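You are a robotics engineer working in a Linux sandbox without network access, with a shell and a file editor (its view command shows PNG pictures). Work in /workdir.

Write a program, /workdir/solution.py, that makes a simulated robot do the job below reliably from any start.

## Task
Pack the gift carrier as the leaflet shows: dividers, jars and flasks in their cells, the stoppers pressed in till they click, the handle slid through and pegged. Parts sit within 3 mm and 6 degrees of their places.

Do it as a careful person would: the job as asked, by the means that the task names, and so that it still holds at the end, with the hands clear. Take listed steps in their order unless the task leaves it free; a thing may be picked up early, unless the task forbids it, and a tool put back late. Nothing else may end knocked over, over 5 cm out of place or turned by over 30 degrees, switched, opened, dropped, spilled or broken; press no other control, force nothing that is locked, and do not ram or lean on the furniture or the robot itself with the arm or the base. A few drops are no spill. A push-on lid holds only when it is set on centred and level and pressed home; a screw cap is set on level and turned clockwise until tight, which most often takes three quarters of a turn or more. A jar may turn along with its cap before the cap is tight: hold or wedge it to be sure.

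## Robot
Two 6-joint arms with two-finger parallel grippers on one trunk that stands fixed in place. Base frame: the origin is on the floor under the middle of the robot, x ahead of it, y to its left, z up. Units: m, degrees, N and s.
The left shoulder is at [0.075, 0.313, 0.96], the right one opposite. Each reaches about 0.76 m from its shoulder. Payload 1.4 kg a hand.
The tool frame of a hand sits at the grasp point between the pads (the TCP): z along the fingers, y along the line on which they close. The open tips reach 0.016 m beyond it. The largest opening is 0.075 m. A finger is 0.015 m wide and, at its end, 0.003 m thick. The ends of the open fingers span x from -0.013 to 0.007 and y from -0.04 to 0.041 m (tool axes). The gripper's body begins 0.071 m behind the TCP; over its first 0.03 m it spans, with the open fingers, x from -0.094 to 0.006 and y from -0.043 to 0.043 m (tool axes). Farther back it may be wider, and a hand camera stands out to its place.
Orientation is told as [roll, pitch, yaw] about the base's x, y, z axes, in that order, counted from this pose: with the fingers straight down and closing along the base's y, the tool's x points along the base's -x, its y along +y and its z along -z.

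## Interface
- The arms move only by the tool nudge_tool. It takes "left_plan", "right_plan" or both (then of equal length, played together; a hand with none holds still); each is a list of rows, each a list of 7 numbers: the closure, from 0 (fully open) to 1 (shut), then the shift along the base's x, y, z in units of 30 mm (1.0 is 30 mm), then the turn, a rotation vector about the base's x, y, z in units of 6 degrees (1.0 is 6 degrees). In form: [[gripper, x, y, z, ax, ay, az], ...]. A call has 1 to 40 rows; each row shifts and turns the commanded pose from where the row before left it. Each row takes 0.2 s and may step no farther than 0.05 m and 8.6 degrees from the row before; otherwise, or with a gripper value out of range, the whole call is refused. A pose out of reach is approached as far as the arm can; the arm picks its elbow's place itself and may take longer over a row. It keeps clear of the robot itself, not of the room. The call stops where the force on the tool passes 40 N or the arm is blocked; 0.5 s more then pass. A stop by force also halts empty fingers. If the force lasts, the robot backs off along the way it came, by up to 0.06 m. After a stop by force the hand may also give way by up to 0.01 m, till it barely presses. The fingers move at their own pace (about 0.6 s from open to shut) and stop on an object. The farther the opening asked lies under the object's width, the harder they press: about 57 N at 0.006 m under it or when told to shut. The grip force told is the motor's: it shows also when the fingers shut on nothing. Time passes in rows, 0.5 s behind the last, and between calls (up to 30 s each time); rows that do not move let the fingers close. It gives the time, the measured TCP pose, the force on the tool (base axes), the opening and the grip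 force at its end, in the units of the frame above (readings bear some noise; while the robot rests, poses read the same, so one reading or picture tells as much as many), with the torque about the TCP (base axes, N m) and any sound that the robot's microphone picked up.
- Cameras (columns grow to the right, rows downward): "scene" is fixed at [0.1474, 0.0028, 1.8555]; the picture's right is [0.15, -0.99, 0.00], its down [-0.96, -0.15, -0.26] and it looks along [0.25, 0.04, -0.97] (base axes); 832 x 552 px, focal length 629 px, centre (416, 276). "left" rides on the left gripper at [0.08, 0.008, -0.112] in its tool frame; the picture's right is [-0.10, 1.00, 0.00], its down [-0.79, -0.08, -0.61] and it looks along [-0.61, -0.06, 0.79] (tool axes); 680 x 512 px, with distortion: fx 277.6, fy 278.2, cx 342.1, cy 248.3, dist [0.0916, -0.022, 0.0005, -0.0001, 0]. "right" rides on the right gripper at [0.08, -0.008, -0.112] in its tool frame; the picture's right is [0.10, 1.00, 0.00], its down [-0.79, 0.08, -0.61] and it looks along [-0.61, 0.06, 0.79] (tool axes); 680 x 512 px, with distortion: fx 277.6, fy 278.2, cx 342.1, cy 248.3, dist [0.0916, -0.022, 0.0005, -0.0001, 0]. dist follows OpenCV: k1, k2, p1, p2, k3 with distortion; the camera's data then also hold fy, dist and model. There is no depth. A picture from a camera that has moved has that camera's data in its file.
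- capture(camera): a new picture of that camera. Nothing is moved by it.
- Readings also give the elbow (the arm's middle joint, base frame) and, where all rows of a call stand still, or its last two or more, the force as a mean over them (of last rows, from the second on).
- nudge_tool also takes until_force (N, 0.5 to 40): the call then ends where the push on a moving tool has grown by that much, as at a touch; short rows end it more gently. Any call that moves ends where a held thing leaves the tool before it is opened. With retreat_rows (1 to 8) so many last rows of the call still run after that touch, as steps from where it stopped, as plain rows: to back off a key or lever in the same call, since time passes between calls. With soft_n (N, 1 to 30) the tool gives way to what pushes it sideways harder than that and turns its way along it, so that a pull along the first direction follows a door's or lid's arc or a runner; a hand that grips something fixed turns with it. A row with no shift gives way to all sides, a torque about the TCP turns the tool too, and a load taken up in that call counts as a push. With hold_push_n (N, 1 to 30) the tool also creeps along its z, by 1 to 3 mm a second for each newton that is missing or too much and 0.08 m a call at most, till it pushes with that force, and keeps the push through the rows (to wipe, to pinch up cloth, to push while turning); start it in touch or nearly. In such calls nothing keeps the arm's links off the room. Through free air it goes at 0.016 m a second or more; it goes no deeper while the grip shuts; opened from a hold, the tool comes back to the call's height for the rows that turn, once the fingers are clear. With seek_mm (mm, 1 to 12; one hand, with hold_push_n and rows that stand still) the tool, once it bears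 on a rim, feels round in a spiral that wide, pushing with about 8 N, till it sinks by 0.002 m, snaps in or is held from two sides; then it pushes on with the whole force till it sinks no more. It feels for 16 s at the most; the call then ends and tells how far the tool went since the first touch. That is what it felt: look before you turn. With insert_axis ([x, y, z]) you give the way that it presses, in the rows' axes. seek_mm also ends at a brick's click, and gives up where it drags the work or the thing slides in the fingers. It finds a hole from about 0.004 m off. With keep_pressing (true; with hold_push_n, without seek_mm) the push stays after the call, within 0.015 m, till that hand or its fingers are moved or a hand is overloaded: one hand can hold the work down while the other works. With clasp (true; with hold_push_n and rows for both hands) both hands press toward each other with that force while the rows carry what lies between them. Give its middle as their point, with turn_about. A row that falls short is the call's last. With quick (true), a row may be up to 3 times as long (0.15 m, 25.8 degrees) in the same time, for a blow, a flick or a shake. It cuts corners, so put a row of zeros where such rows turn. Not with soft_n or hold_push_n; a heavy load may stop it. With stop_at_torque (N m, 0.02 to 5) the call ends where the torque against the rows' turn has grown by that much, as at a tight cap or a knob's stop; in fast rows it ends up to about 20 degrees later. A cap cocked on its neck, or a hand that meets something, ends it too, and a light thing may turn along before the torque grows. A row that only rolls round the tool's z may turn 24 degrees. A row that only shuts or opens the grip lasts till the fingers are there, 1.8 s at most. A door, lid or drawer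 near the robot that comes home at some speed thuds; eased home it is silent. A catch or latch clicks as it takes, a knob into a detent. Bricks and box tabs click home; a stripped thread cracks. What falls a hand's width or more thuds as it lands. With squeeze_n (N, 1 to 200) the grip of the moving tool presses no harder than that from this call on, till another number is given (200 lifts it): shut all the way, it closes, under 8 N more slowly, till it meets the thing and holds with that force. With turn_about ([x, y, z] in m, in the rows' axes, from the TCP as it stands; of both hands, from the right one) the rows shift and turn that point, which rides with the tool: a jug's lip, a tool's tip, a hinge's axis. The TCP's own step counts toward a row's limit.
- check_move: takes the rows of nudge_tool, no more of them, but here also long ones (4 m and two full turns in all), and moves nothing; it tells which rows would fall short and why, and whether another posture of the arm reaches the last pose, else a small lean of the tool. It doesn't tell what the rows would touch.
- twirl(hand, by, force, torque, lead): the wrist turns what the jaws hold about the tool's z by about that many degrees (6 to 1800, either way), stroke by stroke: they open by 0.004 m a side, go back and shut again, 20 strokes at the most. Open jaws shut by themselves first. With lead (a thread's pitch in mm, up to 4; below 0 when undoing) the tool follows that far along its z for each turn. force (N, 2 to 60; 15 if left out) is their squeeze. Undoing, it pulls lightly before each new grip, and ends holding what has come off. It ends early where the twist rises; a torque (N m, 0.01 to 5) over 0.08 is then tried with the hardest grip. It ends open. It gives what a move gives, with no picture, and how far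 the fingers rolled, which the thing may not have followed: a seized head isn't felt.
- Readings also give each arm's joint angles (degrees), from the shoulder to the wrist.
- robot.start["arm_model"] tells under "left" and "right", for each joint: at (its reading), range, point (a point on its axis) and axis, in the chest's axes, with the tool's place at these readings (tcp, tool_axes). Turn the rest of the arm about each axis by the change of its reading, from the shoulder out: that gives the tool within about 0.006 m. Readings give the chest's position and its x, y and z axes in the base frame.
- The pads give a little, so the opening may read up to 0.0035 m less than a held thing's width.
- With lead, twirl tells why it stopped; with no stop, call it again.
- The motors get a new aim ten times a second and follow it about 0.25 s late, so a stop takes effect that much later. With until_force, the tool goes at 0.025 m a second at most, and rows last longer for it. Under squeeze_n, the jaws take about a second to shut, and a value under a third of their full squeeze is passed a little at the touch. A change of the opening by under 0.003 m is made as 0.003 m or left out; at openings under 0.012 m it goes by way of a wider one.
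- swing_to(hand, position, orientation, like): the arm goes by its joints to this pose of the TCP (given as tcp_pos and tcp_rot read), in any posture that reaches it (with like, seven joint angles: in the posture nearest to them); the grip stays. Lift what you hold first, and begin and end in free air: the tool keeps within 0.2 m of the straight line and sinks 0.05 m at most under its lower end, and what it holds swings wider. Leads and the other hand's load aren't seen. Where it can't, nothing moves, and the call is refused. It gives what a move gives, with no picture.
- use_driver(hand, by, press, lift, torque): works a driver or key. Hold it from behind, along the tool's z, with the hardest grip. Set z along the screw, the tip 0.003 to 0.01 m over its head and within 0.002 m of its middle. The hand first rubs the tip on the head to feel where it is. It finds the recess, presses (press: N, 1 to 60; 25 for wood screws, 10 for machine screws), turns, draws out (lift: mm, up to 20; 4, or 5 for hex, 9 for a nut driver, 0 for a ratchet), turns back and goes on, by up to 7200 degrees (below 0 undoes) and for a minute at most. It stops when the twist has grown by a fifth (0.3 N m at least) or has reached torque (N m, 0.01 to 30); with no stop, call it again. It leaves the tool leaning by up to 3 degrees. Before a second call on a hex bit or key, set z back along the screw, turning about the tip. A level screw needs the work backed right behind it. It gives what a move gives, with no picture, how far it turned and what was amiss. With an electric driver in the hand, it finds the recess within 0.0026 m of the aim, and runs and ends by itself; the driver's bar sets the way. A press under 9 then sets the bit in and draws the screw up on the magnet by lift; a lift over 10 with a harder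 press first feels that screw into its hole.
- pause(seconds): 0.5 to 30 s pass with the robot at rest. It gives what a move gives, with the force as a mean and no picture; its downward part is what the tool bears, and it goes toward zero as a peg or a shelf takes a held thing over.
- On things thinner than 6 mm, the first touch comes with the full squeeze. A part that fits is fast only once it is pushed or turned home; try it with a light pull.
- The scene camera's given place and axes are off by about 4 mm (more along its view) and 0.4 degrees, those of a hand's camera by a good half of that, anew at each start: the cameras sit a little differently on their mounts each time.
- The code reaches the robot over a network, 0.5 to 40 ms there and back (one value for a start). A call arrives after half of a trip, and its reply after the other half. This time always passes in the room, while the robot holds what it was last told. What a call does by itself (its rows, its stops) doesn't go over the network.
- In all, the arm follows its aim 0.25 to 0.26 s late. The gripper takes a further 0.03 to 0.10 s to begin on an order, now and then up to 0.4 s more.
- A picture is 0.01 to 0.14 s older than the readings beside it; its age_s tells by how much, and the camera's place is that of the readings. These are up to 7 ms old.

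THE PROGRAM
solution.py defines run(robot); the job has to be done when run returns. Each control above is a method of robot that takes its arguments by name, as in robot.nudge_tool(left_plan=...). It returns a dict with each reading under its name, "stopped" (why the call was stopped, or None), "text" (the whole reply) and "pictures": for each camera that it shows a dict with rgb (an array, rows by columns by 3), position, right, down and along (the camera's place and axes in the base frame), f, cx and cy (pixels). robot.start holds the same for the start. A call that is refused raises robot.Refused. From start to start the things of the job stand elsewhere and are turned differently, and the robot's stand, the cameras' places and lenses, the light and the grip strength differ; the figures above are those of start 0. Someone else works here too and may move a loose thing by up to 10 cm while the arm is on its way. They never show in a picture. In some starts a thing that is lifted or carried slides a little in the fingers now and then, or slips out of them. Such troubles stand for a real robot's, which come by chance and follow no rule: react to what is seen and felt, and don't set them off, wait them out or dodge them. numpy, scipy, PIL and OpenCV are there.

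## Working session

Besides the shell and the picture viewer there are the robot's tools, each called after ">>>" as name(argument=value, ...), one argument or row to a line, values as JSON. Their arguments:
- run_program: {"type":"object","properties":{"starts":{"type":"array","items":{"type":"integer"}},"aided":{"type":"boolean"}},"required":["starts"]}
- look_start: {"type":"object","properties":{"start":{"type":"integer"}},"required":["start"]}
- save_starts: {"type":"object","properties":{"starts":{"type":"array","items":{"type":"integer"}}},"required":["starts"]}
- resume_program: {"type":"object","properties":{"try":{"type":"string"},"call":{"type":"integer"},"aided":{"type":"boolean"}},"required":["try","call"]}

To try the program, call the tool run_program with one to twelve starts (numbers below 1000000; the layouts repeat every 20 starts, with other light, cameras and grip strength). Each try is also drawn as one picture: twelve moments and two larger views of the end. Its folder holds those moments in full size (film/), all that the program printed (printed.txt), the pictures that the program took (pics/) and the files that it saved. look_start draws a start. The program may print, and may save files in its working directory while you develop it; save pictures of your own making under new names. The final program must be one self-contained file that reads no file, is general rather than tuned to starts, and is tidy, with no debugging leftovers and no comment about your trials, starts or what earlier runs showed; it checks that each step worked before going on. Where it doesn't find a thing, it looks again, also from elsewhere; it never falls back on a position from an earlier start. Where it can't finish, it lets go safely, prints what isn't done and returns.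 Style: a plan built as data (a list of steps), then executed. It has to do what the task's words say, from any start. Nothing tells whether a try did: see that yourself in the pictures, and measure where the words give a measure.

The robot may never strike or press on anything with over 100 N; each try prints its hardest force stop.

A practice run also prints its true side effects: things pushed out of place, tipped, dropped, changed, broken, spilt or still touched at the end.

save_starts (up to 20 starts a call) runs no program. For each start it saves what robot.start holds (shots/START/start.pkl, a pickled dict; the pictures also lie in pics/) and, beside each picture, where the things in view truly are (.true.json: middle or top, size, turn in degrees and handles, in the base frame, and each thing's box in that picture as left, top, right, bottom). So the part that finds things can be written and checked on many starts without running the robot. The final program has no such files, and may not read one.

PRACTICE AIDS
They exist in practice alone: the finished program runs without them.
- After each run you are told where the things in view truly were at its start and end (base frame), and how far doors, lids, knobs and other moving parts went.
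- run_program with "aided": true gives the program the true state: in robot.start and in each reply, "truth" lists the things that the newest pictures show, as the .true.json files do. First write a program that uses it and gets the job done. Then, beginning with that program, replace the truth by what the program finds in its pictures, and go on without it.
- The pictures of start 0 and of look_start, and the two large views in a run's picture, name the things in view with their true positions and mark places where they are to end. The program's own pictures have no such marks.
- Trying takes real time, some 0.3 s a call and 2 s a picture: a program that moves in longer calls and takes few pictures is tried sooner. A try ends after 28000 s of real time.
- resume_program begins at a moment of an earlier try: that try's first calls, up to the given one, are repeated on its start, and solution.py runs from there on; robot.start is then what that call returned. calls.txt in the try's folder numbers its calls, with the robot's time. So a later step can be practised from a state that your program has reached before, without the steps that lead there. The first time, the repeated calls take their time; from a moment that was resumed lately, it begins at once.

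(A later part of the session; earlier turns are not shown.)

```bash
cd /workdir; cat src/f_fit.py src/h_arm.py src/i_rig.py
```

```text
# ---------------------------------------------------------------- matching outlines

def lab_image(view):
    if "lab" not in view.cache:
        smooth = cv2.GaussianBlur(view.rgb.astype(np.float32) / 255, (0, 0), 0.6)
        view.cache["lab"] = cv2.cvtColor(smooth, cv2.COLOR_RGB2Lab)
    return view.cache["lab"]


def in_sight(view, points, others):
    """Which points the view shows, with the robot and the solids `others` in the way."""
    seen = sample(view.free, np.round(view.project(points))) > 0
    if seen.any():
        seen[seen] = ~others.hides(points[seen], view.T[:3, 3])
    return seen


def edge_peaks(view, pixels, normals, reach):
    """The five strongest edges across each outline point: their offsets in pixels and strengths from 0 to 1."""
    offsets = np.arange(-reach - 1.5, reach + 1.6, 0.5)
    line = pixels[:, None] + normals[:, None] * offsets[:, None]
    aside = (normals[:, ::-1] * [-1.3, 1.3])[:, None]
    profile = sum(sample(lab_image(view), line + k * aside) for k in (-1, 0, 1)) / 3
    slope = norm(profile[:, 2:] - profile[:, :-2])
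    before, middle, after = slope[:, :-2], slope[:, 1:-1], slope[:, 2:]
    peak = (middle > before) & (middle >= after) & (sample(view.free, np.round(line[:, 2:-2])) > 0)
    where = offsets[2:-2] + 0.25 * (before - after) / np.minimum(before - 2 * middle + after, -1e-6) * peak
    strength = peak * middle ** 2 / (middle ** 2 + 2.5 ** 2)
    best = np.argsort(-strength, axis=1)[:, :5]
    return np.take_along_axis(where, best, 1).T, np.take_along_axis(strength, best, 1).T


def outline_terms(shape, T, view, others, reach):
    """How each seen outline point moves across its edge with the pose, and the edges found near it."""
    points, tangents, seen = shape.outline(carry(inverse(T), view.T[None, :3, 3])[0])
    points, tangents = carry(T, points[seen]), tangents[seen] @ T[:3, :3].T
    seen = in_sight(view, points, others + shape.opaque.at(T))
    seen &= np.abs(dot(unit(points - view.T[:3, 3]), tangents)) < 0.97
    points, tangents = points[seen], tangents[seen]
    if not len(points):
        return np.zeros((6, 0)), np.zeros((5, 0)), np.zeros((5, 0))
    pixels = view.project(points)
    normals = unit(view.project(points + 1e-4 * tangents) - pixels)[:, ::-1] * [-1, 1]
    by_shift = np.stack([dot((view.project(points + 1e-5 * axis) - pixels), normals) for axis in np.eye(3)], 1) / 1e-5
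    motion = np.c_[by_shift, np.cross(points - T[:3, 3], by_shift)]
    return motion.T, *edge_peaks(view, pixels, normals, reach)


class Match:
    """A pose, the share of its outline that lies on edges, the count of outline points and the pose's covariance."""

    def __init__(self, T, score=0.0, count=0, covariance=np.eye(6)):
        self.T, self.score, self.count, self.covariance = T, score, count, covariance


def freedom(shift, spin, R=np.eye(3)):
    """The ways in which a pose may be off: spreads in millimetres and degrees along and about the axes of R."""
    spreads = np.r_[np.broadcast_to(shift, 3) * MM, np.broadcast_to(spin, 3) * DEG]
    return (np.kron(np.eye(2), R) * spreads)[:, spreads > 0]


def fit(shape, T, views, ways, others=Solids(), reaches=(8, 3), seeds=400):
    """The pose near T at which the shape's outline lies best on the edges in the views."""
    start, total = T, np.zeros(ways.shape[1])
    draw = np.random.default_rng(0)
    for round_, reach in enumerate(reaches):
        terms = [outline_terms(shape, T, view, others, reach) for view in views]
        count = sum(motion.shape[1] for motion, _, _ in terms)
        if count < 8:
            return Match(start)
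        motion, where, strength = (np.hstack(part) for part in zip(*terms))
        motion, where, strength = ways.T @ motion, where[:, None], strength[:, None]
        share = min(1, 200 / count)

        def agreement(changes, blur):
            miss = where - changes @ motion
            return miss, strength * np.exp(-0.5 * (miss / blur) ** 2)

        changes = np.zeros((1, len(total)))
        if reach > 3:
            grid = np.arange(-2 * reach, 2 * reach + 1) / 2
            table = (strength * np.exp(-0.5 * ((where - grid[:, None]) / 1.3) ** 2)).max(axis=0)
            table[[0, -1]] = table.mean()
            drawn = draw.normal(size=(seeds, len(total))) * draw.uniform(0.2, 1.3, (seeds, 1)) / (1 + 2 * round_)
            cells = np.clip(2 * (drawn @ motion + reach) + 0.5, 0, len(grid) - 1).astype(int)
            changes = np.r_[changes, drawn[np.argsort(-table[cells, np.arange(count)].sum(axis=1))[:5]]]
        for blur in (2.0, 1.5, 1.2, 1.0, 1.0) if reach > 3 else (1.2, 1.0, 0.8, 0.8, 0.8):
            miss, weights = agreement(changes, blur)
            pull = np.sum(weights ** 2 * miss, axis=0) / (np.sum(weights ** 2, axis=0) + 1e-12)
            weighted = motion * (share / blur ** 2 * weights.max(axis=0))[:, None]
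            H = weighted @ motion.T + np.eye(len(total))
            changes = changes + np.linalg.solve(H, weighted @ pull[..., None] - (total + changes)[..., None])[..., 0]
        scores = agreement(changes, 1.0)[1].max(axis=0).mean(axis=-1)
        best = np.argmax(share * count * scores - 0.5 * dot(total + changes, total + changes))
        total = total + changes[best]
        T = stepped(start, ways @ total)
    return Match(T, scores[best], count, ways @ np.linalg.inv(H[best]) @ ways.T)


# ---------------------------------------------------------------- moving an arm

ROOM = 20 * MM
FIRM = 16
TOUCHED = "as much as was asked"
JOINT_COST = np.array([0.45, 0.4, 0.3, 0.2, 0.17, 0.12])


class Blocked(Trouble):
    """Something holds a hand back."""


class Arm:
    """An arm with its hand. `goal` is the true pose that it is sent to, and `lead` what its soft joints need on top."""

    def __init__(self, rig, side):
        self.rig, self.side = rig, side
        self.chain = Chain(rig.reply, side)
        self.body, self.hand = hand_solids(side), hand_balls(side)
        self.aim, self.lead = self.read, np.zeros(6)
        self.closure = 0.0
        self.held = self.grip = self.seat = None
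        self.offsets = []
        self.refuge = None

    def reading(self, name):
        return self.rig.reply[f"{self.side}_{name}"]

    @property
    def read(self):
        return pose(Rotation.from_euler("xyz", self.reading("tcp_rot"), degrees=True).as_matrix() @ DOWN, self.reading("tcp_pos"))

    @property
    def q(self):
        return self.chain.true_angles(self.read)

    @property
    def T(self):
        return self.chain.place(self.q)

    @property
    def goal(self):
        return self.chain.place(self.chain.true_angles(stepped(self.aim, -self.lead)))

    @property
    def opening(self):
        return self.reading("opening")

    def links(self, q):
        """Both ends and the radius of the upper arm, the forearm and the two parts of the wrist."""
        _, points, axes = self.chain.frames(q)
        shoulder, elbow, bend, wrist = np.moveaxis(points[..., 1:5, :], -2, 0)
        across = axes[..., 4, :]
        ends = [(shoulder, elbow), (elbow, bend), (bend, wrist + 0.05 * across), (wrist, wrist + 0.07 * across)]
        return [(*np.moveaxis(carry(self.chain.stand, np.stack(pair, -2)), -2, 0), radius)
                for pair, radius in zip(ends, (0.05, 0.048, 0.042, 0.038))]

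    def solids(self, q):
        fingers = sum((box((back, front), (s * self.opening / 2 / MM, s * (self.opening / 2 / MM + thick)), (z, ahead))
                       for (ahead, *_), (z, front, back, thick) in zip(FINGER, FINGER[1:]) for s in (1, -1)), Solids())
        return sum((rod(*link) for link in self.links(q)), (self.body + fingers).at(self.chain.place(q)))

    def pieces(self, T, opening):
        """The hand, its camera and the arm as convex sets of points, for what they cover in a picture."""
        hand = [carry(T, piece) for piece in finger_pieces(opening) + self.body.skins(0.02)]
        return hand + [rod(*link).skins(0.04)[0] for link in self.links(self.chain.solve(T))]

    def balls(self, q, opening, load=()):
        """Middles and radii of balls that fill the arm at a stack of joint angles; `load` are points that ride with the tool."""
        middles, radii, spread = self.hand
        T, load = self.chain.place(q), np.reshape(load, (-1, 3))
        points, radii = [carry(T, middles + np.multiply.outer(opening, spread)), carry(T, load)], [radii, np.zeros(len(load))]
        for (a, b, radius), count in zip(self.links(q)[1:], (7, 3, 3)):
            points.append(np.linspace(a, b, count, axis=-2))
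            radii.append(np.full(count, radius))
        return np.concatenate(points, -2), np.concatenate(radii)

    def clearance(self, q, solids, opening, load=()):
        return solids.gap(*self.balls(q, opening, load)).min(axis=-1)

    def send(self, aims, rest=0, **options):
        """Commands a run of poses, as they are read, and tells why the call was stopped, if it was."""
        aims = np.array([self.aim, *aims] + [[self.aim, *aims][-1]] * rest)
        rows = np.c_[np.full(len(aims) - 1, self.closure), step_to(aims[:-1], aims[1:]) / np.repeat([30 * MM, 6 * DEG], 3)]
        for first in range(0, len(rows), 40):
            self.rig.reply = self.rig.robot.nudge_tool(**{f"{self.side}_plan": rows[first:first + 40].tolist()}, **options)
            sent = aims[first:first + 41]
            self.aim = sent[-1]
            if self.held:
                self.held.T = self.T @ self.grip
            stopped = self.rig.reply["stopped"] or ("out of reach" if "out of reach" in self.rig.reply["text"] else None)
            if stopped:
                passed = stepped(sent[:-1], step_to(sent[:-1], sent[1:]) * np.linspace(0, 1, 20)[:, None, None]).reshape(-1, 4, 4)
                self.aim = passed[norm((passed - self.read)[:, :3, 3]).argmin()] if TOUCHED in stopped else self.read
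                self.lead = step_to(self.read, self.aim)
                return stopped
        return None

    def paced(self, poses, pace):
        """Poses along a finely sampled path, one for each row, that start and end gently."""
        steps = step_to(poses[:-1], poses[1:])
        along = np.r_[0, np.cumsum(np.maximum(norm(steps[:, :3]), 0.3 * norm(steps[:, 3:])) + 1e-9)]
        count = int(along[-1] / pace + 1.9)
        speeds = np.minimum(1, 0.4 * np.minimum(np.arange(count) + 1, count - np.arange(count)))
        while along[-1] / speeds.sum() * speeds.max() > pace:
            speeds = np.insert(speeds, len(speeds) // 2, min(1, speeds.max() + 0.2))
        at = np.interp(np.cumsum(speeds) / speeds.sum() * along[-1], along, np.arange(len(along)))
        whole = np.minimum(at.astype(int), len(steps) - 1)
        return list(stepped(poses[whole], steps[whole] * (at - whole)[:, None]))

    def line(self, *targets, pace=12 * MM, rest=1, **options):
        """Moves the tool in straight lines through true poses."""
        aims = []
        for a, b in zip((self.goal, *targets), targets):
            q = self.chain.solve(stepped(a, step_to(a, b) * np.linspace(0, 1, 12)[:, None]))
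            if self.chain.slack(q).min() <= -2 * DEG:
                raise Trouble("the way leads out of reach")
            aims += self.paced(stepped(self.chain.as_read(q), self.lead), pace)
        return self.send(aims, rest, **options)

    def creep(self, goals, point=np.zeros(3), give=0.0):
        """Takes a point that rides with the tool along a row of poses, a call for each, making up for the joints' friction.

        Where the point is guided by what it touches, it may `give` sideways by so much.
        """
        for goal in goals:
            way = unit((carry(goal, point[None]) - carry(self.goal, point[None]))[0])
            stopped = self.line(goal, pace=8 * MM, rest=0)
            if stopped:
                raise Trouble(f"the {self.side} arm was stopped: {stopped}")
            T = self.T
            miss, spin = (carry(goal, point[None]) - carry(T, point[None]))[0], 0.3 * step_to(T, goal)[3:] * (not give)
            aside = miss - way * (miss @ way)
            change = 0.5 * way * (miss @ way) + 0.65 * unit(aside) * max(norm(aside) - give, 0)
            self.lead = self.lead + np.r_[change - np.cross(spin, T[:3, :3] @ point), spin]
            if self.reading("ft_force") @ way < -FIRM or norm(self.lead[:3]) > 18 * MM:
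                raise Blocked(f"the {self.side} hand is held up")

    def relax(self):
        """Stops pressing on whatever the hand touches."""
        self.lead = np.zeros(6)
        return self.line(self.T, rest=0)

    def open_to(self, opening):
        self.closure = float(np.clip(1 - opening / OPEN, 0, 1))
        return self.send([], rest=2)

    def route(self, goal, solids, opening):
        """Joint angles to pass on a free way to the goal, found in a lazily checked road map."""
        load = carry(self.grip, self.held.kind.skin) if self.held else ()
        ends = np.array([self.q, goal])
        places, spare = self.chain.place(ends), self.clearance(ends, solids, opening, load) - 1 * MM

        def lean(q):
            return angle_between((self.chain.place(q) @ self.grip)[..., :3, 2], EZ) if self.held and self.held.kind.filled else 0 * q[..., 0]

        def free(q):
            apart = step_to(places[:, None], self.chain.place(q))
            need = np.min(spare[:, None] + 0.2 * norm(apart[..., :3]) + 0.015 * norm(apart[..., 3:]), axis=0)
            return (self.clearance(q, solids, opening, load) > np.minimum(need, room)) & (lean(q) < lean(ends).max() + 18 * DEG)

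        for count, spread, room in ((0, 0, ROOM), (30, 0, ROOM), (60, 0.2, ROOM), (70, 0.45, 0.7 * ROOM), (80, 0.8, ROOM / 2), (80, 0.1, ROOM / 3)):
            draw = self.rig.draw
            blend, size = np.clip(draw.uniform(-0.7, 1.7, (900, 1)), 0, 1), draw.uniform(size=(900, 1))
            detours = size * draw.normal([-0.02, 0, 0.12, 0, 0, 0], [0.04, 0.04, 0.05, 0.1, 0.1, 0.3], (900, 6))
            nodes = self.chain.solve(stepped(self.chain.place(ends[0] + blend * (goal - ends[0])), detours))
            nodes = nodes + spread * size * draw.normal(size=nodes.shape) * (draw.uniform(size=size.shape) < 0.7)
            nodes = nodes[self.chain.slack(nodes) > 3 * DEG]
            nodes = np.r_[ends, nodes[lean(nodes) < lean(ends).max() + 10 * DEG][:4 * count]]
            nodes = nodes[free(nodes) | (np.arange(len(nodes)) < 2)][:count + 2]
            length = norm((nodes[:, None] - nodes) * JOINT_COST)
            cost, checked = length + 0.03, set()
            for _ in range(250):
                before = dijkstra(cost, indices=1, return_predecessors=True)[1]
                if before[0] < 0:
                    break
                path = [0]
                while path[-1] != 1:
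                    path.append(before[path[-1]])
                for a, b in zip(path, path[1:]):
                    if (a, b) not in checked and not free(np.linspace(nodes[a], nodes[b], int(length[a, b] / 0.007) + 3)).all():
                        cost[a, b] = cost[b, a] = 0
                        break
                    checked.add((a, b))
                else:
                    return nodes[path]
        raise Trouble(f"no free way for the {self.side} arm")

    def travel(self, goal, opening=None, rest=2):
        """Goes to true joint angles round all that is known to stand in the way, setting the opening meanwhile."""
        widest = max(self.opening, opening or 0)
        path = self.route(goal, self.rig.obstacles(self), widest)
        if opening is not None:
            self.closure = 1 - opening / OPEN
        self.lead, self.refuge = np.zeros(6), None
        aims = []
        for a, b in zip(path, path[1:]):
            poses = stepped(self.chain.as_read(np.linspace(a, b, 40)), self.lead)
            aims += self.paced(poses if aims else np.r_[self.aim[None], poses[1:]], (28 if self.held else 40) * MM)
        stopped = self.send(aims, rest)
        if stopped:
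            raise Trouble(f"the {self.side} arm was stopped on its way: {stopped}")


# ---------------------------------------------------------------- the robot in its room

STATIONS = np.array([
    [37, -89, 77, 94, -6, 37], [35, -55, 44, 93, -35, -105], [62, -80, 93, 85, -36, -79], [37, -111, 125, 76, -54, -98],
    [-25, -118, 102, 92, 10, 60], [-43, -108, 114, 41, -4, -95], [-14, -97, 90, 85, -2, -26], [-10, -73, 68, 91, 9, -38],
    [-34, -57, 45, 86, 9, -101], [-39, -58, 48, 88, 2, 107], [-34, -77, 92, 77, 63, 98], [34, -72, 67, 75, -3, 104]]) * DEG
TRUNK = box((-400, 145), (-420, 420), (0, 925)) + box((-400, 120), (-120, 120), (0, 1100))
UNSEEN_ROOM = box((-400, 2000), (-2000, 2000), (0, 945)) + box((610, 2000), (-2000, 2000), (0, 1100))


class Rig:
    """The robot with what it knows of its surroundings."""

    def __init__(self, robot):
        self.robot, self.reply = robot, robot.start
        self.draw = np.random.default_rng(0)
        self.arms = {side: Arm(self, side) for side in SIDES}
        self.table = None
        self.overhead = None

    def other(self, arm):
        return next(each for each in self.arms.values() if each is not arm)

    def surroundings(self, *but):
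        return TRUNK + (self.table.room + self.table.solids(*but) if self.table else UNSEEN_ROOM)

    def obstacles(self, arm):
        other = self.other(arm)
        return self.surroundings(arm.held) + other.solids(other.q)

    def station(self, arm, number=0):
        """Joint angles from which a hand's camera sees the table; the first of them is out of the way."""
        s = SIDES[arm.side]
        return STATIONS[number] * [s, 1, 1, 1, s, s]

    def look(self, name):
        view = View(name, self.robot.capture(camera=name)["pictures"][name],
                    {side: (arm.read, arm.opening) for side, arm in self.arms.items()})
        if name in self.arms:
            arm = self.arms[name]
            read = view.T @ inverse(arm.chain.given_mount)
            arm.offsets.append(step_to(read, arm.read))
            view.hands[name] = stepped(read, np.median(arm.offsets, axis=0)), arm.opening
            view.T = arm.chain.camera(view.hands[name][0])
        elif self.overhead is not None:
            view.T = self.overhead
        self.mask(view)
        return view

    def mask(self, view):
        pieces = []
        for side, arm in self.arms.items():
            read, opening = view.hands[side]
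            if side == view.name:
                pieces += arm.pieces(view.T @ inverse(arm.chain.mount), opening)[:-6]
            else:
                pieces += arm.pieces(arm.chain.place(arm.chain.true_angles(read)), opening)
        view.cover(pieces)

    def tour(self):
        """Pictures of the table from all stations of both arms and from above."""
        views = []
        for arm in self.arms.values():
            arm.travel(self.station(arm), OPEN)
        for arm in self.arms.values():
            for number in [*range(1, len(STATIONS)), 0]:
                arm.travel(self.station(arm, number), OPEN if number % 2 == 0 else 0.0)
                views.append(self.look(arm.side))
        return views + [self.look("scene")]

    def calibrate(self, views):
        """Works out the errors of the arms and cameras from the views of a tour, and with them the table."""
        chains = {side: arm.chain for side, arm in self.arms.items()}
        seats = {side: camera_seat(chain, [view for view in views if view.name == side]) for side, chain in chains.items()}
        for side, chain in chains.items():
            chain.errors = np.r_[ERROR_MEAN[:12], seats[side][0], np.zeros(6)]
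        for view in views[:-1]:
            view.T = chains[view.name].camera(view.hands[view.name][0])
            self.mask(view)
        calibration = Calibration(chains, views, seats)
        calibration.adjust([30, 30, 20, 10, 10, 5, 5, 3, 2, 2, 1, 1, 0.7, 0.7, 0.5])
        green = tint_map(views, GREEN, AREA + BOARD * EZ)
        boards = [[shape, find_board(shape, side, views, green).T, BOARD] for shape, side in ((GLASS_BOARD, 1), (CARD_BOARD, -1))]
        calibration.adjust([4, 4, 3, 3, 2, 2, 1.5, 1.5, 1, 1, 1, 1], boards)
        for view in views:
            self.mask(view)
        self.overhead = views[-1].T
        self.table = Table(views, [T for _, T, _ in boards], calibration.points[calibration.sure])

    def park(self, arm):
        if norm(arm.q - self.station(arm)) > 10 * DEG:
            arm.travel(self.station(arm), None if arm.held else OPEN, rest=0)
```

```bash
cd /workdir; cat src/j_find.py src/l_sight.py
```

```text
# ---------------------------------------------------------------- finding things

CELL = 3 * MM
CLUTTER_HEIGHT = 140
AREA = np.stack(np.meshgrid(np.arange(0.15, 0.78, CELL), np.arange(-0.72, 0.78, CELL), 0.0, indexing="ij"), -1)[:, :, 0]


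def cell_of(point):
    return tuple(np.clip(np.round((point[:2] - AREA[0, 0, :2]) / CELL).astype(int), 0, np.array(AREA.shape[:2]) - 1))


def likeness(view, pixels, tint):
    """How well the colour at the pixels suits a tint, from 0 to 1."""
    if "tones" not in view.cache:
        lightness, a, b = np.moveaxis(lab_image(view), -1, 0)
        hue = np.arctan2(b, a) / np.float32(DEG)
        wood = (np.abs(hue - WOOD[0]) < WOOD[1]) & (np.hypot(a, b) > 25) & (view.free > 0)
        cast, light = (np.median(hue[wood]) - WOOD[0], np.percentile(lightness[wood], 80)) if wood.sum() > 500 else (0, 62)
        view.cache["tones"] = np.dstack([hue - cast, (lightness + 16) / (light + 16)]).astype(np.float32)
    tones = sample(view.cache["tones"], np.round(pixels))
    return np.exp(-0.5 * (((tones[..., 0] - tint[0]) / tint[1]) ** 2 + ((tones[..., 1] - tint[2]) / tint[3]) ** 2))


def tint_map(views, tint, points):
    """How well the views agree that a tint is at each of the points; the nearer a view, the more it counts."""
    total, count = 0.0, 0.3
    for view in views:
        pixels = view.project(points)
        sight = view.T[:3, 3] - points
        weight = sample(view.free, np.round(pixels)) * np.maximum(sight[..., 2], 0) * view.focal[0] / 1000 / dot(sight, sight)
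        total, count = total + weight * likeness(view, pixels, tint), count + weight
    return np.float32(total / count)


def spots_of(mark, votes, yaws):
    """Where a mark that lies about the origin covers votes and has none round it: how well, the place and the yaw."""
    reach = int(norm(mark.halves).max() / CELL) + 6
    span = np.stack(np.meshgrid(*[np.arange(-reach, reach + 1) * CELL] * 2, 0.0, indexing="ij"), -1)[:, :, 0]
    found = []
    for yaw in yaws * DEG:
        gap = mark.gap(span @ turn(yaw * EZ))
        inside, around = gap < CELL / 2, (gap > CELL) & (gap < 5 * CELL)
        response = cv2.filter2D(votes, -1, np.float32(inside / inside.sum() - around / around.sum()))
        peaks = (response == cv2.dilate(response, np.ones((7, 7)))) & (response > 0.07)
        found += zip(response[peaks], AREA[peaks], itertools.repeat(yaw))
    return found


def find_board(shape, side, views, green):
    """A board is an oblong with the table's green all round it, on its own side of the robot."""
    found = spots_of(Solids(np.eye(4), shape.solids.halves[0], [False]), 1 - green, np.arange(-114, -65, 2))
    _, place, yaw = max((spot for spot in found if spot[1][1] * side > 0), key=lambda spot: spot[0])
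    T = pose(turn(yaw * EZ), place + BOARD * EZ)
    return fit(shape, T, views, freedom((4, 4, 8), (0.7, 0.7, 1.2)), reaches=(16, 10, 6, 3, 2), seeds=1200)


def best_views(kind, T, views, others, most):
    """The views that show most of a thing, and largest."""
    points = carry(T, kind.skin[::len(kind.skin) // 14])
    worth = np.array([in_sight(view, points, others).mean() * view.focal[0] / norm(view.T[:3, 3] - points.mean(axis=0))
                      for view in views])
    return [views[k] for k in np.argsort(-worth)[:most] if worth[k] > 0.2 * worth.max()]


def leeway(kind, T, shift, lift, tilt, yaw):
    """How a thing at rest may differ from pose T: in place, height, tilt and yaw, in millimetres and degrees."""
    ways = freedom((shift, shift, lift), (tilt, tilt, yaw))
    if kind.round:
        ways[3:] -= np.outer(T[:3, 2], T[:3, 2] @ ways[3:])
    ways[:3] += np.cross(T[:3, :3] @ kind.middle, ways[3:].T).T
    return ways


def has_tint(kind, T, views, others):
    """Whether the views show a kind's colour where its mark would be."""
    points = carry(T, kind.patch)
    weights, values = [], []
    for view in views:
        values.append(likeness(view, view.project(points[in_sight(view, points, others)]), kind.tint))
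        weights.append(np.full(len(values[-1]), view.focal[0] / norm(view.T[:3, 3] - T[:3, 3])))
    return np.concatenate(weights) @ (np.concatenate(values) - 0.24) > 0


def best_of(kind, poses, views, others):
    """The best match that is reached from some rough poses of one thing."""
    size, shape = kind.radius / MM, kind.shape
    views = best_views(kind, poses[0], views, others, 10)

    def merit(match):
        return match.score * (match.count > 15 * len(views))

    ways = min(2 + size / 8, 7), 1.5, 5 if kind.filled else 150 / size, 12 if kind.round else 3
    rough = [fit(shape, T, views[:5], leeway(kind, T, *ways), others, (14, 10, 6) if size > 30 else (8,)) for T in poses]
    best = max((fit(shape, match.T, views, leeway(kind, match.T, 2, 2, 200 / size, 200 / size), others, (5, 3, 2))
                for match in sorted(rough, key=merit)[-3:]), key=merit) if views else Match(poses[0])
    if not merit(best) or not has_tint(kind, best.T, views, others):
        return Match(best.T)
    for _ in range(3 * (best.score < kind.sure + 0.05)):
        best = max(best, fit(shape, best.T, views, leeway(kind, best.T, 3, 3, 8, 8), others, (12, 6, 3, 2), 1500), key=merit)
    return best


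class Table:
    """The table with its two boards and its clutter, and the things of the job on it."""

    def __init__(self, views, boards, points):
        self.boards, self.things = boards, []
        self.fittings = GLASS_BOARD.solids.at(boards[0]) + CARD_BOARD.solids.at(boards[1])
        on_board = self.fittings.gap(AREA + (BOARD - 5 * MM) * EZ)
        self.ground = np.where(on_board < 0, BOARD, TABLE)
        green = tint_map(views, GREEN, AREA + TABLE * EZ) > 0.5
        first, last = np.argmax(green.mean(axis=1) > 0.2), np.argmax(green.mean(axis=0) > 0.2)
        top = (AREA[..., 0] > AREA[first, 0, 0]) & (AREA[..., 1] > AREA[0, last, 1])
        patches = cv2.morphologyEx(np.uint8(top & ~green & (on_board > 12 * MM)), cv2.MORPH_OPEN, np.ones((23, 23)))
        patches = cv2.connectedComponents(patches)[1]
        clutter = np.isin(patches, np.r_[patches[-1], patches[:, -1]]) & (patches > 0)
        self.edge = AREA[first, 0, 0]
        self.open = top & ~clutter & (AREA[..., 0] < max(T[0, 3] for T in boards) + 0.24)
        self.room = box((self.edge / MM, 2000), (AREA[0, last, 1] / MM, 2000), (0, TABLE / MM)) + self.fittings
        for column in range(0, AREA.shape[1] - 6, 7):
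            taken = clutter[:, column:column + 7].any(axis=1)
            if taken.any():
                x, y = AREA[np.argmax(taken), column, :2] / MM
                self.room += box((x, 1200), (y, y + 21), (TABLE / MM, TABLE / MM + CLUTTER_HEIGHT))
        tall = points[(points[:, 2] > TABLE + CLUTTER_HEIGHT * MM) & (points[:, 0] > boards[0][0, 3] + 0.15)] / MM
        if len(tall) > 10:
            low, high = np.percentile(tall, [3, 97], axis=0)
            self.room += box((low[0] - 15, 1200), (low[1] - 50, high[1] + 50), (TABLE / MM, high[2] + 60))

    def solids(self, *but):
        return sum((thing.solids for thing in self.things if thing not in but), Solids())

    def screens(self, *but):
        """What may stand in a camera's way."""
        return sum((thing.opaque for thing in self.things if thing not in but), self.fittings)

    def of(self, kind):
        return [thing for thing in self.things if thing.kind is kind]

    @property
    def carrier(self):
        return self.of(KINDS["carrier"])[0]

    def put(self, thing, T):
        """Notes a thing's new pose; what is packed moves with the carrier."""
        for packed in self.things:
            if packed.step and thing.kind.shape is CARRIER:
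                packed.T = T @ inverse(thing.T) @ packed.T
        thing.T = T

    def guesses(self, kind, views):
        """Groups of rough poses, one for each berth of a kind and each spot that the colours suggest, the best first."""
        for board, *place in BERTHS.get(kind.name, []):
            yield [self.boards[board] @ pose(p=np.array(place) * MM)]
        views, pieces = [copy.copy(view) for view in views], self.screens().skins(1)[len(self.fittings.poses):]
        for view in views:
            view.cover(view.pieces + pieces)
        found, allowed = [], self.open & (self.ground < BOARD) if kind.shape is CARRIER else self.open
        for rest in kind.rests:
            centre = carry(rest, kind.centre[None])[0]
            points = AREA + (self.ground + centre[2])[..., None] * EZ
            votes = tint_map(views, kind.tint, points)
            if centre[2] < 40 * MM:
                votes = np.where(self.ground < BOARD, 0.5 * votes + 0.5 * (1 - tint_map(views, GREEN, points)) ** 4, votes)
            yaws = np.arange(-180, 0, 4) if not kind.round else np.arange(0, 180, 45 if abs(rest[2, 2]) < 0.9 else 180)
            found += [spot for spot in spots_of(kind.mark.at(moved(rest, -centre)), votes * allowed, yaws) if allowed[cell_of(spot[1])]]
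        found.sort(key=lambda spot: -spot[0])
        while found:
            _, place, yaw = found[0]
            found = [spot for spot in found if norm(spot[1] - place) > kind.radius / 4 + 6 * MM
                     or not kind.round and abs(np.sin(spot[2] - yaw)) > 0.15]
            heights = {self.ground[cell_of(place[:2] + step)] for step in circle(15 * MM, 8)} if allowed is self.open else {TABLE}
            yield [pose(turn(each * EZ), place + height * EZ) @ moved(rest, -carry(rest, kind.centre[None])[0] * [1, 1, 0])
                   for height in sorted(heights) for rest in kind.rests
                   for each in (np.arange(12) * 30 * DEG if kind.round and abs(rest[2, 2]) < 0.9 else [yaw])]

    def fits_in(self, kind, T):
        """Whether a pose keeps clear of what is known, give or take a little."""
        gaps = self.solids().gap(carry(T, kind.core)), self.fittings.gap(carry(T, kind.patch))
        return min(np.percentile(gap, 25) for gap in gaps) > -0.5 * MM

    def search(self, kind, views):
        """Adds the things of a kind that are missing, as far as the views show them."""
        wanted, doubtful = CONTENTS.get(kind.name, 1), []
        if len(self.of(kind)) == wanted:
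            return
        groups = ([T for T in poses if self.fits_in(kind, T)] for poses in self.guesses(kind, views))
        for poses in itertools.islice(filter(None, groups), 10 + 2 * wanted):
            match = best_of(kind, poses, views, self.screens())
            if match.score < kind.sure:
                doubtful += [match] * bool(match.score > kind.sure - 0.1)
            elif self.fits_in(kind, match.T):
                self.things.append(Thing(kind, match.T))
            if len(self.of(kind)) == wanted:
                return
        for match in sorted(doubtful, key=lambda match: -match.score):
            if len(self.of(kind)) < wanted and self.fits_in(kind, match.T):
                self.things.append(Thing(kind, match.T))


# ---------------------------------------------------------------- keeping track of things

class Lost(Trouble):
    """A thing is not where it was thought to be."""


def best_fit(rig, thing, views, ways, wider):
    """The match of a thing near its known pose, or `wider` times as far off if that is clearly better."""
    kind, screens = thing.kind, rig.table.screens(thing)
    near = fit(kind.shape, thing.T, views, ways, screens, (8, 4, 2))
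    far = fit(kind.shape, thing.T, views, ways * wider, screens, (24, 12, 6, 3, 2), 1500)
    match = far if far.score > near.score + 0.05 else near
    if match.score < kind.sure - 0.17:
        raise Lost(f"the {kind.name} is not where it was")
    return match


def locate(rig, thing, views, shift=1.5, lift=0.7, tilt=None):
    """Updates the pose of a thing at rest."""
    spin = 50 / (thing.kind.radius / MM)
    ways = leeway(thing.kind, thing.T, shift, lift, spin / 2 if tilt is None else tilt, spin)
    rig.table.put(thing, best_fit(rig, thing, views, ways, 3).T)


def anchor(rig, views):
    """Updates the carrier's pose, and makes each view agree with it."""
    carrier = rig.table.carrier
    locate(rig, carrier, views, lift=0.1, tilt=0.02)
    for view in views:
        ways = freedom(1.2, 0.3)
        ways[:3] += np.cross(view.T[:3, 3] - carrier.T[:3, 3], ways[3:].T).T
        match = fit(CARRIER, carrier.T, [view], ways, rig.table.screens(carrier), (5, 3, 2))
        view.T = carrier.T @ inverse(match.T) @ view.T


def gauge(rig, arm, views):
    """Updates how the held thing lies in the hand, from the hand's own view and any others."""
    thing, tool = arm.held, views[0].T @ inverse(arm.chain.mount)
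    thing.T = tool @ arm.seat
    ways = freedom((1.5, 0.7, 1.5), (1, 2, 1), tool[:3, :3])
    if thing.kind.round:
        ways[3:] -= np.outer(thing.T[:3, 2], thing.T[:3, 2] @ ways[3:])
    ways[:3] += np.cross(carry(tool, 8 * MM * EZ[None])[0] - thing.T[:3, 3], ways[3:].T).T
    thing.T = best_fit(rig, thing, views, ways, 3).T
    arm.seat, arm.grip = inverse(tool) @ thing.T, inverse(arm.T) @ thing.T


def survey(rig):
    """Looks over the whole table, and finds anew whatever is not where it was."""
    views = rig.tour()
    if rig.table is None:
        rig.calibrate(views)
    table = rig.table
    for thing in list(table.things):
        try:
            locate(rig, thing, best_views(thing.kind, thing.T, views, table.screens(thing), 8))
        except Lost:
            table.things.remove(thing)
    for kind in KINDS.values():
        table.search(kind, views)
```

```bash
cd /workdir; cat src/k_plan.py src/m_skill.py src/n_job.py
```

```text
# ---------------------------------------------------------------- choosing grips

BACK_OFF = 45 * MM


class Stand:
    """A pose at which a thing is taken or left; it comes and goes along `way`.

    `choices` are the poses that will do for the hand, with the play of the open fingers on each side and a cost.
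    A thing may be let go some millimetres `short` of its place, and a card may be taken `askew` by some degrees,
    for it gives in its rack. At the far end of its way it is turned by `swing` degrees.
    """

    def __init__(self, T, way, plays=(4.5,), short=(), askew=(), swing=0):
        self.T, self.way, self.swing = T, np.asarray(way, float), swing
        hinge = pose(p=47 * MM * EZ)
        poses = ([T] + [moved(T, unit(way) * each * MM) for each in short]
                 + [T @ hinge @ pose(turn(EX * each * DEG)) @ inverse(hinge) for each in askew])
        self.choices = [(each, play * MM, rank + 0.5 * tight) for rank, each in enumerate(poses) for tight, play in enumerate(plays)]

    def lift(self, T, side):
        """The motion that takes a thing from one of the choices to the far end of its way."""
        return pose(turn(EZ * self.swing * SIDES[side] * DEG), self.T[:3, 3] + self.way) @ pose(p=-T[:3, 3])


class Hold:
    """A way to have the hand on a thing at a stand: the thing's pose, the fingers' play and what it costs."""

    def __init__(self, T, play, cost):
        self.T, self.play, self.cost = T, play, cost


def backed(tools, distance):
    return tools @ pose(p=-distance * EZ)


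def comfort(arm, tools, widths, play, lift, around, own, daring):
    """What it costs an arm to have its hand at each of a stack of poses on a thing, which comes or goes by the motion `lift`.

    The hand has to be clear of the solids `around`, less `daring`, and of the thing's `own` while it is open.
    """
    far = lift @ tools
    stages = [(tools, 0, around), (tools, play, around + own), (backed(tools, BACK_OFF / 2), play, around + own),
              (backed(tools, BACK_OFF), play, around + own), (moved(tools, (far - tools)[:, :3, 3] / 3), 0, around), (far, 0, around)]
    angles = np.array([arm.chain.solve(stage[0]) for stage in stages])
    slack = arm.chain.slack(angles).min(axis=0)
    off_axis = norm(arm.chain.frames(angles[0])[1][:, 4, :2] - arm.chain.base[:2])
    live = np.flatnonzero((slack > 2 * DEG) & (off_axis > 0.11))
    room, cost = np.full(len(tools), np.inf), np.full(len(tools), np.inf)
    for q, (_, spare, solids) in zip(angles, stages):
        if len(live):
            balls = arm.balls(q[live], np.minimum(widths[live] + 2 * spare, OPEN))
            room[live] = np.minimum(room[live], solids.gap(*balls, most=10 * MM).min(axis=-1))
            live = live[room[live] > -daring]
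    cost[live] = (3 * np.exp(-room[live] / (2 * MM)) + 2 * np.exp(-slack[live] / (6 * DEG))
                  + 0.8 * angle_between(tools[live, :3, 2], -EZ) ** 2 + 0.3 * (angles[0, live, 4:] ** 2) @ [1, 0.3])
    return cost


def holds(rig, arm, thing, stand, grips, widths, daring=0.0):
    """For each grip: the best way for an arm to have it on a thing at a stand."""
    kind, around = thing.kind, rig.surroundings(thing)
    best = [Hold(stand.T, 0, np.inf)] * len(grips)
    for T, play, price in stand.choices:
        tools = T @ kind.twins @ grips[:, None]
        costs = np.full(tools.shape[:2], np.inf)
        worth_it = (tools[..., 2, 2] < 0) & np.array([[hold.cost > price + 1.5] for hold in best])
        if worth_it.any():
            costs[worth_it] = price + comfort(arm, tools[worth_it], widths[np.nonzero(worth_it)[0]], play,
                                              stand.lift(T, arm.side), around, kind.shape.solids.at(T), daring)
        best = [Hold(T @ kind.twins[row.argmin()], play, row.min()) if row.min() < hold.cost else hold for hold, row in zip(best, costs)]
    return best


def free_spots(rig, thing, count):
    """Places on the table or a board, well apart, with room for a thing and a hand, and the room of each."""
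    table, size = rig.table, thing.kind.radius
    solids = table.solids(thing) + table.fittings
    level = cv2.morphologyEx(np.uint8(table.ground < BOARD), cv2.MORPH_GRADIENT, np.ones((3, 3))) == 0
    room, headroom = (
        cv2.distanceTransform(np.uint8(mask & (solids.gap(AREA + (table.ground + height)[..., None] * EZ, most=6 * MM) > 3 * MM)),
                              cv2.DIST_L2, 5) * CELL for mask, height in ((table.open & level, 6 * MM), (table.open, 36 * MM)))
    reach = np.array([np.abs(norm(AREA[..., :2] - arm.chain.base[:2]) - 0.37) for arm in rig.arms.values()])
    worth = np.where(room > min(size, 30 * MM) + 6 * MM, np.minimum(room, size + 15 * MM) + 0.7 * np.minimum(headroom, 0.11), -9)
    for number in range(count):
        cell = np.unravel_index(np.argmax(worth - 0.3 * [*reach, *[reach.max(axis=0)] * 2][number % 4]), worth.shape)
        if worth[cell] > 0:
            yield AREA[cell] + table.ground[cell] * EZ, room[cell]
        worth[norm(AREA - AREA[cell]) < size + 40 * MM] = -9


def stopovers(rig, thing):
    """Stands at which a thing can be put down to be taken anew, each with a cost."""
    kind = thing.kind
    for place, room in free_spots(rig, thing, 8):
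        for rest in kind.stopovers:
            upright = kind.round and rest[2, 2] > 0.9
            for yaw in [0] if upright else np.arange(0, 360 if kind.round else 180, 30) * DEG:
                T = pose(turn(yaw * EZ), place) @ moved(rest, -carry(rest, kind.middle[None])[0] * [1, 1, 0])
                if upright or room > kind.radius + 4 * MM:
                    yield Stand(T, 35 * MM * EZ), 2 + 4 * (kind.filled and not upright) + 2 * np.exp(-room / (40 * MM))


def first_leg(rig, thing, goal):
    """The arm, the grip, the hold and the next stand on the cheapest way to bring a thing to its goal."""
    kind, arms = thing.kind, list(rig.arms.values())
    askew = np.array([5, 10, 15]) * np.sign(thing.T[0, 1]) if kind.tint is CARD and thing.T[2, 2] > 0.9 else ()
    here = Stand(thing.T, thing.way_out, (7.5, 3.5), askew=askew)
    for daring in (0, 3 * MM):
        stands, tolls, found = [here, goal], [0, 0], []
        for more in ([], stopovers(rig, thing)):
            for stand, toll in more:
                stands.append(stand)
                tolls.append(toll)
            found += [[holds(rig, arm, thing, stand, kind.grips, kind.widths, daring) for arm in arms] for stand in stands[len(found):]]
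            costs = np.array([[[hold.cost for hold in row] for row in rows] for rows in found])
            costs[0] += thing.handicap
            legs = np.array([(costs + cost + kind.costs).min(axis=(1, 2)) + toll + 0.1 for cost, toll in zip(costs, tolls)])
            total, before = dijkstra(legs, indices=1, return_predecessors=True)
            if total[0] < 8 or not np.isfinite(costs[0]).any():
                break
        if before[0] >= 0:
            arm, grip = np.unravel_index((costs[0] + costs[before[0]] + kind.costs).argmin(), costs.shape[1:])
            return arms[arm], grip, found[0][arm][grip], stands[before[0]]
    raise Trouble(f"no way to handle the {kind.name}")


def vantage(rig, arm, points, across, solids, screens):
    """Joint angles from which a hand's camera sees the points well, looking along the axis `across` if it can."""
    count, draw, centre = 20000, rig.draw, points.mean(axis=0)
    bearing, rise, roll, pitch = draw.uniform([-180, 8, -180, -28], [180, 70, 180, 4], (count, 4)).T[..., None] * DEG
    distance = draw.uniform(0.16, 0.42, (count, 1))
    along_ray = turn(bearing * EZ) @ turn((np.pi / 2 + rise) * EY) @ turn(roll * EZ)
    cameras = pose(along_ray @ turn(pitch * EX), centre - distance * along_ray[..., 2])
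    q = arm.chain.solve(cameras @ inverse(arm.chain.mount))
    worth = (0.25 + np.abs(along_ray[..., 2] @ across) ** 2) / distance[:, 0] - 0.5 * norm(np.nan_to_num(q - arm.q) * JOINT_COST)
    live = np.flatnonzero((arm.chain.slack(q) > 5 * DEG) & (norm(arm.chain.frames(q)[1][:, 4, :2] - arm.chain.base[:2]) > 0.12))
    batches = np.array_split(live[np.argsort(-worth[live])], len(live) // 300 + 1)
    live = list(itertools.islice((k for batch in batches for k in batch[arm.clearance(q[batch], solids, OPEN) > 1.4 * ROOM]), 80))
    if not len(live):
        raise Trouble(f"the {arm.side} camera cannot get a view")
    return q[max(live, key=lambda k: worth[k] * (1 - screens.hides(points, cameras[k, :3, 3]).mean()) ** 2)]


def berth_for_carrier(rig, carrier):
    """The pose, square and near the robot, to which the carrier can be slid, or its own if that is as good."""
    table = rig.table
    around = table.solids(carrier) + table.fittings
    outline = carrier.kind.skin[(carrier.kind.skin[:, 2] < 30 * MM) & (np.abs(carrier.kind.skin[:, :2]) > [0.1, 0.07]).any(axis=1)]
    x, y, yaw = np.meshgrid(np.arange(0.30, 0.5, 0.01), carrier.T[1, 3] + np.arange(-0.06, 0.061, 0.006), np.arange(-105, -74, 5) * DEG)
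    poses = np.r_[carrier.T[None], pose(turn(yaw.reshape(-1, 1) * EZ), np.c_[x.ravel(), y.ravel(), np.full(x.size, TABLE)])]
    poses = poses[(poses[:, 0, 3] > table.edge + 0.088) | (np.arange(len(poses)) == 0)]
    gaps = around.gap(carry(poses, outline[::3])).min(axis=1)
    cost = (((poses[:, 0, 3] - 0.36) / 0.04) ** 2 + (poses[:, 1, 3] / 0.15) ** 2 + ((heading(poses[:, :3, 0]) / DEG + 90) / 8) ** 2
            + 6 * np.exp(-gaps / (8 * MM)))
    cost[0] -= 1.5
    for k in np.argsort(cost):
        passed = stepped(carrier.T, step_to(carrier.T, poses[k]) * np.linspace(0, 1, 12)[:, None])
        if k == 0 or around.gap(carry(passed, outline)).min() > min(6 * MM, gaps[0] - 2 * MM):
            return poses[k] if k else None


# ---------------------------------------------------------------- handling things

LEAD_IN = 24 * MM


def expect(stopped, what):
    if stopped:
        raise Trouble(f"{what}: {stopped}")


def strides(start, end, longest):
    """Distances from start down to end, in strides that grow shorter towards the end."""
    marks, stride = [end], 4 * MM
    while marks[-1] + 1.3 * stride < start:
        marks.append(marks[-1] + stride)
        stride = min(stride + (len(marks) > 3) * 3 * MM, longest)
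    return marks[::-1]


def pick(rig, arm, thing, grip, hold):
    """Looks at a thing from close by and takes hold of it."""
    kind, width = thing.kind, thing.kind.widths[grip]
    rig.park(rig.other(arm))
    on_thing = inverse(thing.T) @ hold.T @ kind.grips[grip]
    arm.travel(arm.chain.solve(backed(thing.T @ on_thing, BACK_OFF)), min(width + 2 * hold.play, OPEN))
    locate(rig, thing, [rig.look(arm.side)])
    arm.refuge = arm.T
    arm.creep([backed(thing.T @ on_thing, distance * MM) for distance in (34, 25, 17, 10, 4, 0)])
    arm.open_to(0)
    if abs(arm.opening - width) > 4 * MM or arm.opening < 1 * MM:
        arm.open_to(min(width + 2 * hold.play, OPEN))
        raise Lost(f"the fingers missed the {kind.name}")
    arm.held, arm.seat = thing, inverse(kind.grips[grip])
    arm.grip, thing.step = arm.seat, None
    thing.T = arm.T @ arm.grip


def let_go(arm, play):
    arm.held = arm.refuge = None
    arm.open_to(min(arm.opening + 2 * play + 1 * MM, OPEN))
    arm.line(backed(arm.goal, BACK_OFF), rest=2)


def best_hold(rig, arm, stand):
    for daring in (0, 3 * MM):
        hold = holds(rig, arm, arm.held, stand, inverse(arm.grip)[None], np.array([arm.opening]), daring)[0]
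        if np.isfinite(hold.cost):
            return hold
    raise Trouble(f"the {arm.held.kind.name} cannot be set down as it lies in the hand")


def hover(rig, arm, stand):
    hold = best_hold(rig, arm, stand)
    arm.travel(arm.chain.solve(stand.lift(hold.T, arm.side) @ hold.T @ inverse(arm.grip)))
    arm.refuge = arm.T
    return hold


def put_down(rig, arm, stand):
    thing = arm.held
    hold = hover(rig, arm, stand)
    gauge(rig, arm, [rig.look(arm.side)])
    tool, middle = hold.T @ inverse(arm.grip), carry(arm.grip, thing.kind.middle[None])[0]
    arm.creep([moved(tool, height * MM * EZ) for height in (24, 15, 8, 3)], middle)
    arm.creep([moved(tool, -1 * MM * EZ)], middle, 1 * MM)
    let_go(arm, hold.play)
    thing.T = hold.T
    locate(rig, thing, [rig.look(arm.side)])


def fetch(rig, thing, goal):
    """Takes a thing in a grip in which it can be brought to its goal, putting it down on the way if need be."""
    for _ in range(4):
        arm, grip, hold, stand = first_leg(rig, thing, goal)
        pick(rig, arm, thing, grip, hold)
        expect(arm.line(moved(arm.goal, thing.way_out)), f"lifting the {thing.kind.name}")
        thing.way_out = 40 * MM * EZ
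        if stand is goal:
            return arm
        put_down(rig, arm, stand)
    raise Trouble(f"no good grip on the {thing.kind.name}")


def draw_near(rig):
    """Slides the carrier to where both arms reach it well."""
    carrier = rig.table.carrier
    berth = berth_for_carrier(rig, carrier)
    if berth is None:
        return
    carrier.way_out, start = 1 * MM * EZ, carrier.T
    arm, grip, hold, _ = first_leg(rig, carrier, Stand(berth, carrier.way_out))
    pick(rig, arm, carrier, grip, hold)
    tool = berth @ inverse(carrier.twin_near(start)) @ arm.goal
    stopped = arm.line(tool, pace=8 * MM, rest=2)
    let_go(arm, 5 * MM)
    carrier.T = pose(turn(EZ * heading(carrier.twin_near(berth)[:3, 0])), np.r_[carrier.T[:2, 3], TABLE])
    locate(rig, carrier, [rig.look(arm.side), rig.look("scene")], 3, 0.1, 0.02)
    expect(stopped, "sliding the carrier")


def watch(rig, arm, focus, ahead):
    """Has the other hand's camera look at some points, from beyond the poses `ahead` of the busy arm."""
    watcher = rig.other(arm)
    busy = sum((arm.solids(q) for q in arm.chain.solve(ahead) if np.isfinite(q).all()), arm.solids(arm.q))
    screens = rig.table.screens(arm.held) + arm.solids(arm.chain.solve(ahead[0]))
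    watcher.travel(vantage(rig, watcher, focus, ahead[0][:3, 1], rig.surroundings() + busy, screens), OPEN)


def both_views(rig, arm):
    views = [rig.look(arm.side), rig.look(rig.other(arm).side)]
    anchor(rig, views)
    return views


class Insertion:
    """Brings a held thing along its way to its seat; distances are counted back from there."""

    def __init__(self, rig, arm, step):
        self.rig, self.arm, self.step, self.thing = rig, arm, step, arm.held
        kind, stand = step.kind, step.stand(rig.table)
        self.hold = hover(rig, arm, stand)
        R = stand.T[:3, :3].T @ self.hold.T[:3, :3]
        self.twin, self.out = pose(R, kind.middle - R @ kind.middle), unit(stand.way)
        self.short, self.at = (self.hold.T @ inverse(self.twin) - stand.T)[:3, 3] @ self.out, norm(stand.way)
        depth = kind.skin @ self.hold.T[:3, :3].T @ self.out
        self.front, self.tip = kind.skin[depth < depth.min() + 25 * MM], kind.skin[depth < depth.min() + 1 * MM].mean(axis=0)

    def place(self, distance):
        return moved(self.step.place(self.rig.table) @ self.twin, self.out * distance)

    def tool(self, distance):
        return self.place(distance) @ inverse(self.arm.grip)

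    def offset(self):
        """How far the thing's tip is from its seat along the way, and how far it is off the way."""
        miss = (carry(self.thing.T, self.tip[None]) - carry(self.place(0), self.tip[None]))[0]
        return miss @ self.out, norm(np.cross(miss, self.out))

    def creep(self, goals, give=0.0):
        self.arm.creep(goals, carry(self.arm.grip, self.tip[None])[0], give)

    def advance(self, end, give=0.0):
        self.creep([self.tool(distance) for distance in strides(self.at, end, 14 * MM)], give)
        self.at = end

    def watch(self):
        ahead = np.array([self.tool(self.at), self.tool((self.at + self.short) / 2), self.tool(self.short),
                          backed(self.tool(self.short), BACK_OFF)])
        watch(self.rig, self.arm, carry(self.place(self.at - 10 * MM), self.front), ahead)

    def check(self):
        views = both_views(self.rig, self.arm)
        if self.step.on:
            locate(self.rig, self.step.host(self.rig.table), views, 0.7, 0.3, 0.2)
        gauge(self.rig, self.arm, views)

    def swing_in(self):
        hinge = pose(p=self.place(self.at)[:3, 3])
        turns = [hinge @ pose(turn(EZ * angle * DEG * SIDES[self.arm.side])) @ inverse(hinge) for angle in (23, 16, 11, 7, 3, 0)]
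        self.creep([each @ self.tool(self.at) for each in turns])

    def line_up(self, narrow):
        """Stops just before a narrow place; tells whether the tip is in line with it."""
        self.advance(max(narrow + 3 * MM, -0.7 * MM))
        return self.offset()[1] < self.step.within

    def pass_through(self, narrow):
        for attempt in range(7):
            if attempt or self.step.swing:
                self.check()
            try:
                if self.line_up(narrow):
                    return self.advance(max(narrow - 7 * MM, self.short - 1 * MM), 1 * MM)
            except Blocked:
                self.arm.relax()
            self.at = narrow + LEAD_IN
            expect(self.arm.line(self.tool(self.at), rest=2), f"drawing back the {self.step.kind.name}")
        raise Trouble(f"the {self.step.kind.name} does not go in")

    def perform(self):
        arm, step = self.arm, self.step
        for narrow in step.narrows:
            if narrow != step.narrows[0]:
                self.advance(narrow + LEAD_IN, 1 * MM)
            if narrow == step.narrows[0] or step.kind.shape is HANDLE:
                self.watch()
            self.check()
            if step.swing:
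                self.swing_in()
            self.pass_through(narrow)
        for _ in range(4):
            if abs(self.offset()[0] - self.short) > 1.3 * MM:
                self.advance(self.short - 0.7 * MM, 1 * MM)
        let_go(arm, self.hold.play)
        self.thing.T, self.thing.step = self.place(0), step
        locate(self.rig, self.thing, both_views(self.rig, arm), 1.5, 3, 1)
        self.rig.park(self.rig.other(arm))


# ---------------------------------------------------------------- the job

class Step:
    """One part to pack. Its `seat` and its `way` out are given in the carrier's frame, in millimetres.

    Before the `narrows`, which lie at these distances from the seat, it has to be `within` so much of its line.
    It sits `on` the part of an earlier step, or else in the carrier itself.
    """

    def __init__(self, name, seat, way, narrows, within=1.5, yaw=0, on=None, short=(), swing=0):
        self.kind, self.seat, self.way = KINDS[name], pose(turn(EZ * yaw * DEG), np.array(seat) * MM), np.array(way) * MM
        self.narrows, self.within = [each * MM for each in narrows], within * MM
        self.on, self.short, self.swing = on, short, swing

    def part(self, table):
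        return next((thing for thing in table.things if thing.step is self), None)

    def host(self, table):
        return self.on.part(table) if self.on else table.carrier

    def place(self, table):
        """Where the part has to end."""
        if not self.on:
            return table.carrier.T @ self.seat
        return self.host(table).twin_near(self.on.place(table)) @ inverse(self.on.seat) @ self.seat

    def stand(self, table):
        return Stand(self.place(table), table.carrier.T[:3, :3] @ self.way, short=self.short, swing=self.swing)


FLASKS = [Step("flask", (x, 32.5, 5.5), (0, 0, 80), [56, -4]) for x in (65, 0, -65)]
BAR = Step("handle", (0, 0, 141), (262, 0, 0), [238, 38])
PLAN = [
    Step("long divider", (0, 0, 5.5), (0, 0, 68), [44], short=(15, 28), swing=32),
    *[Step("short divider", (x, 0, 5.5), (0, 0, 80), [56], yaw=90, short=(12,)) for x in (-32.5, 32.5)],
    *FLASKS,
    *[Step("stopper", (flask.seat[0, 3] / MM, 32.5, 107.5), (0, 0, 37), [13], 1.0, on=flask, short=(5,)) for flask in FLASKS],
    *[Step(name, (x, -32.5, 5.5), (0, 0, 80), [56, -4]) for name, x in (("ajvar jar", -65), ("plum butter jar", 0), ("apricot jar", 65))],
    BAR,
    *[Step("peg", (x, 0, 135), (0, 0, 48), [24], 1.0, on=BAR, short=(7, 13)) for x in (-116, 116)]]


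def pack(rig, step):
    table = rig.table
    loose = [thing for thing in table.of(step.kind) if not thing.step]
    if not loose:
        raise Lost(f"no {step.kind.name} is in sight")
    thing = min(loose, key=lambda each: each.T[0, 3] + 0.1 * (each.T[2, 2] < 0.9))
    Insertion(rig, fetch(rig, thing, step.stand(table)), step).perform()
```

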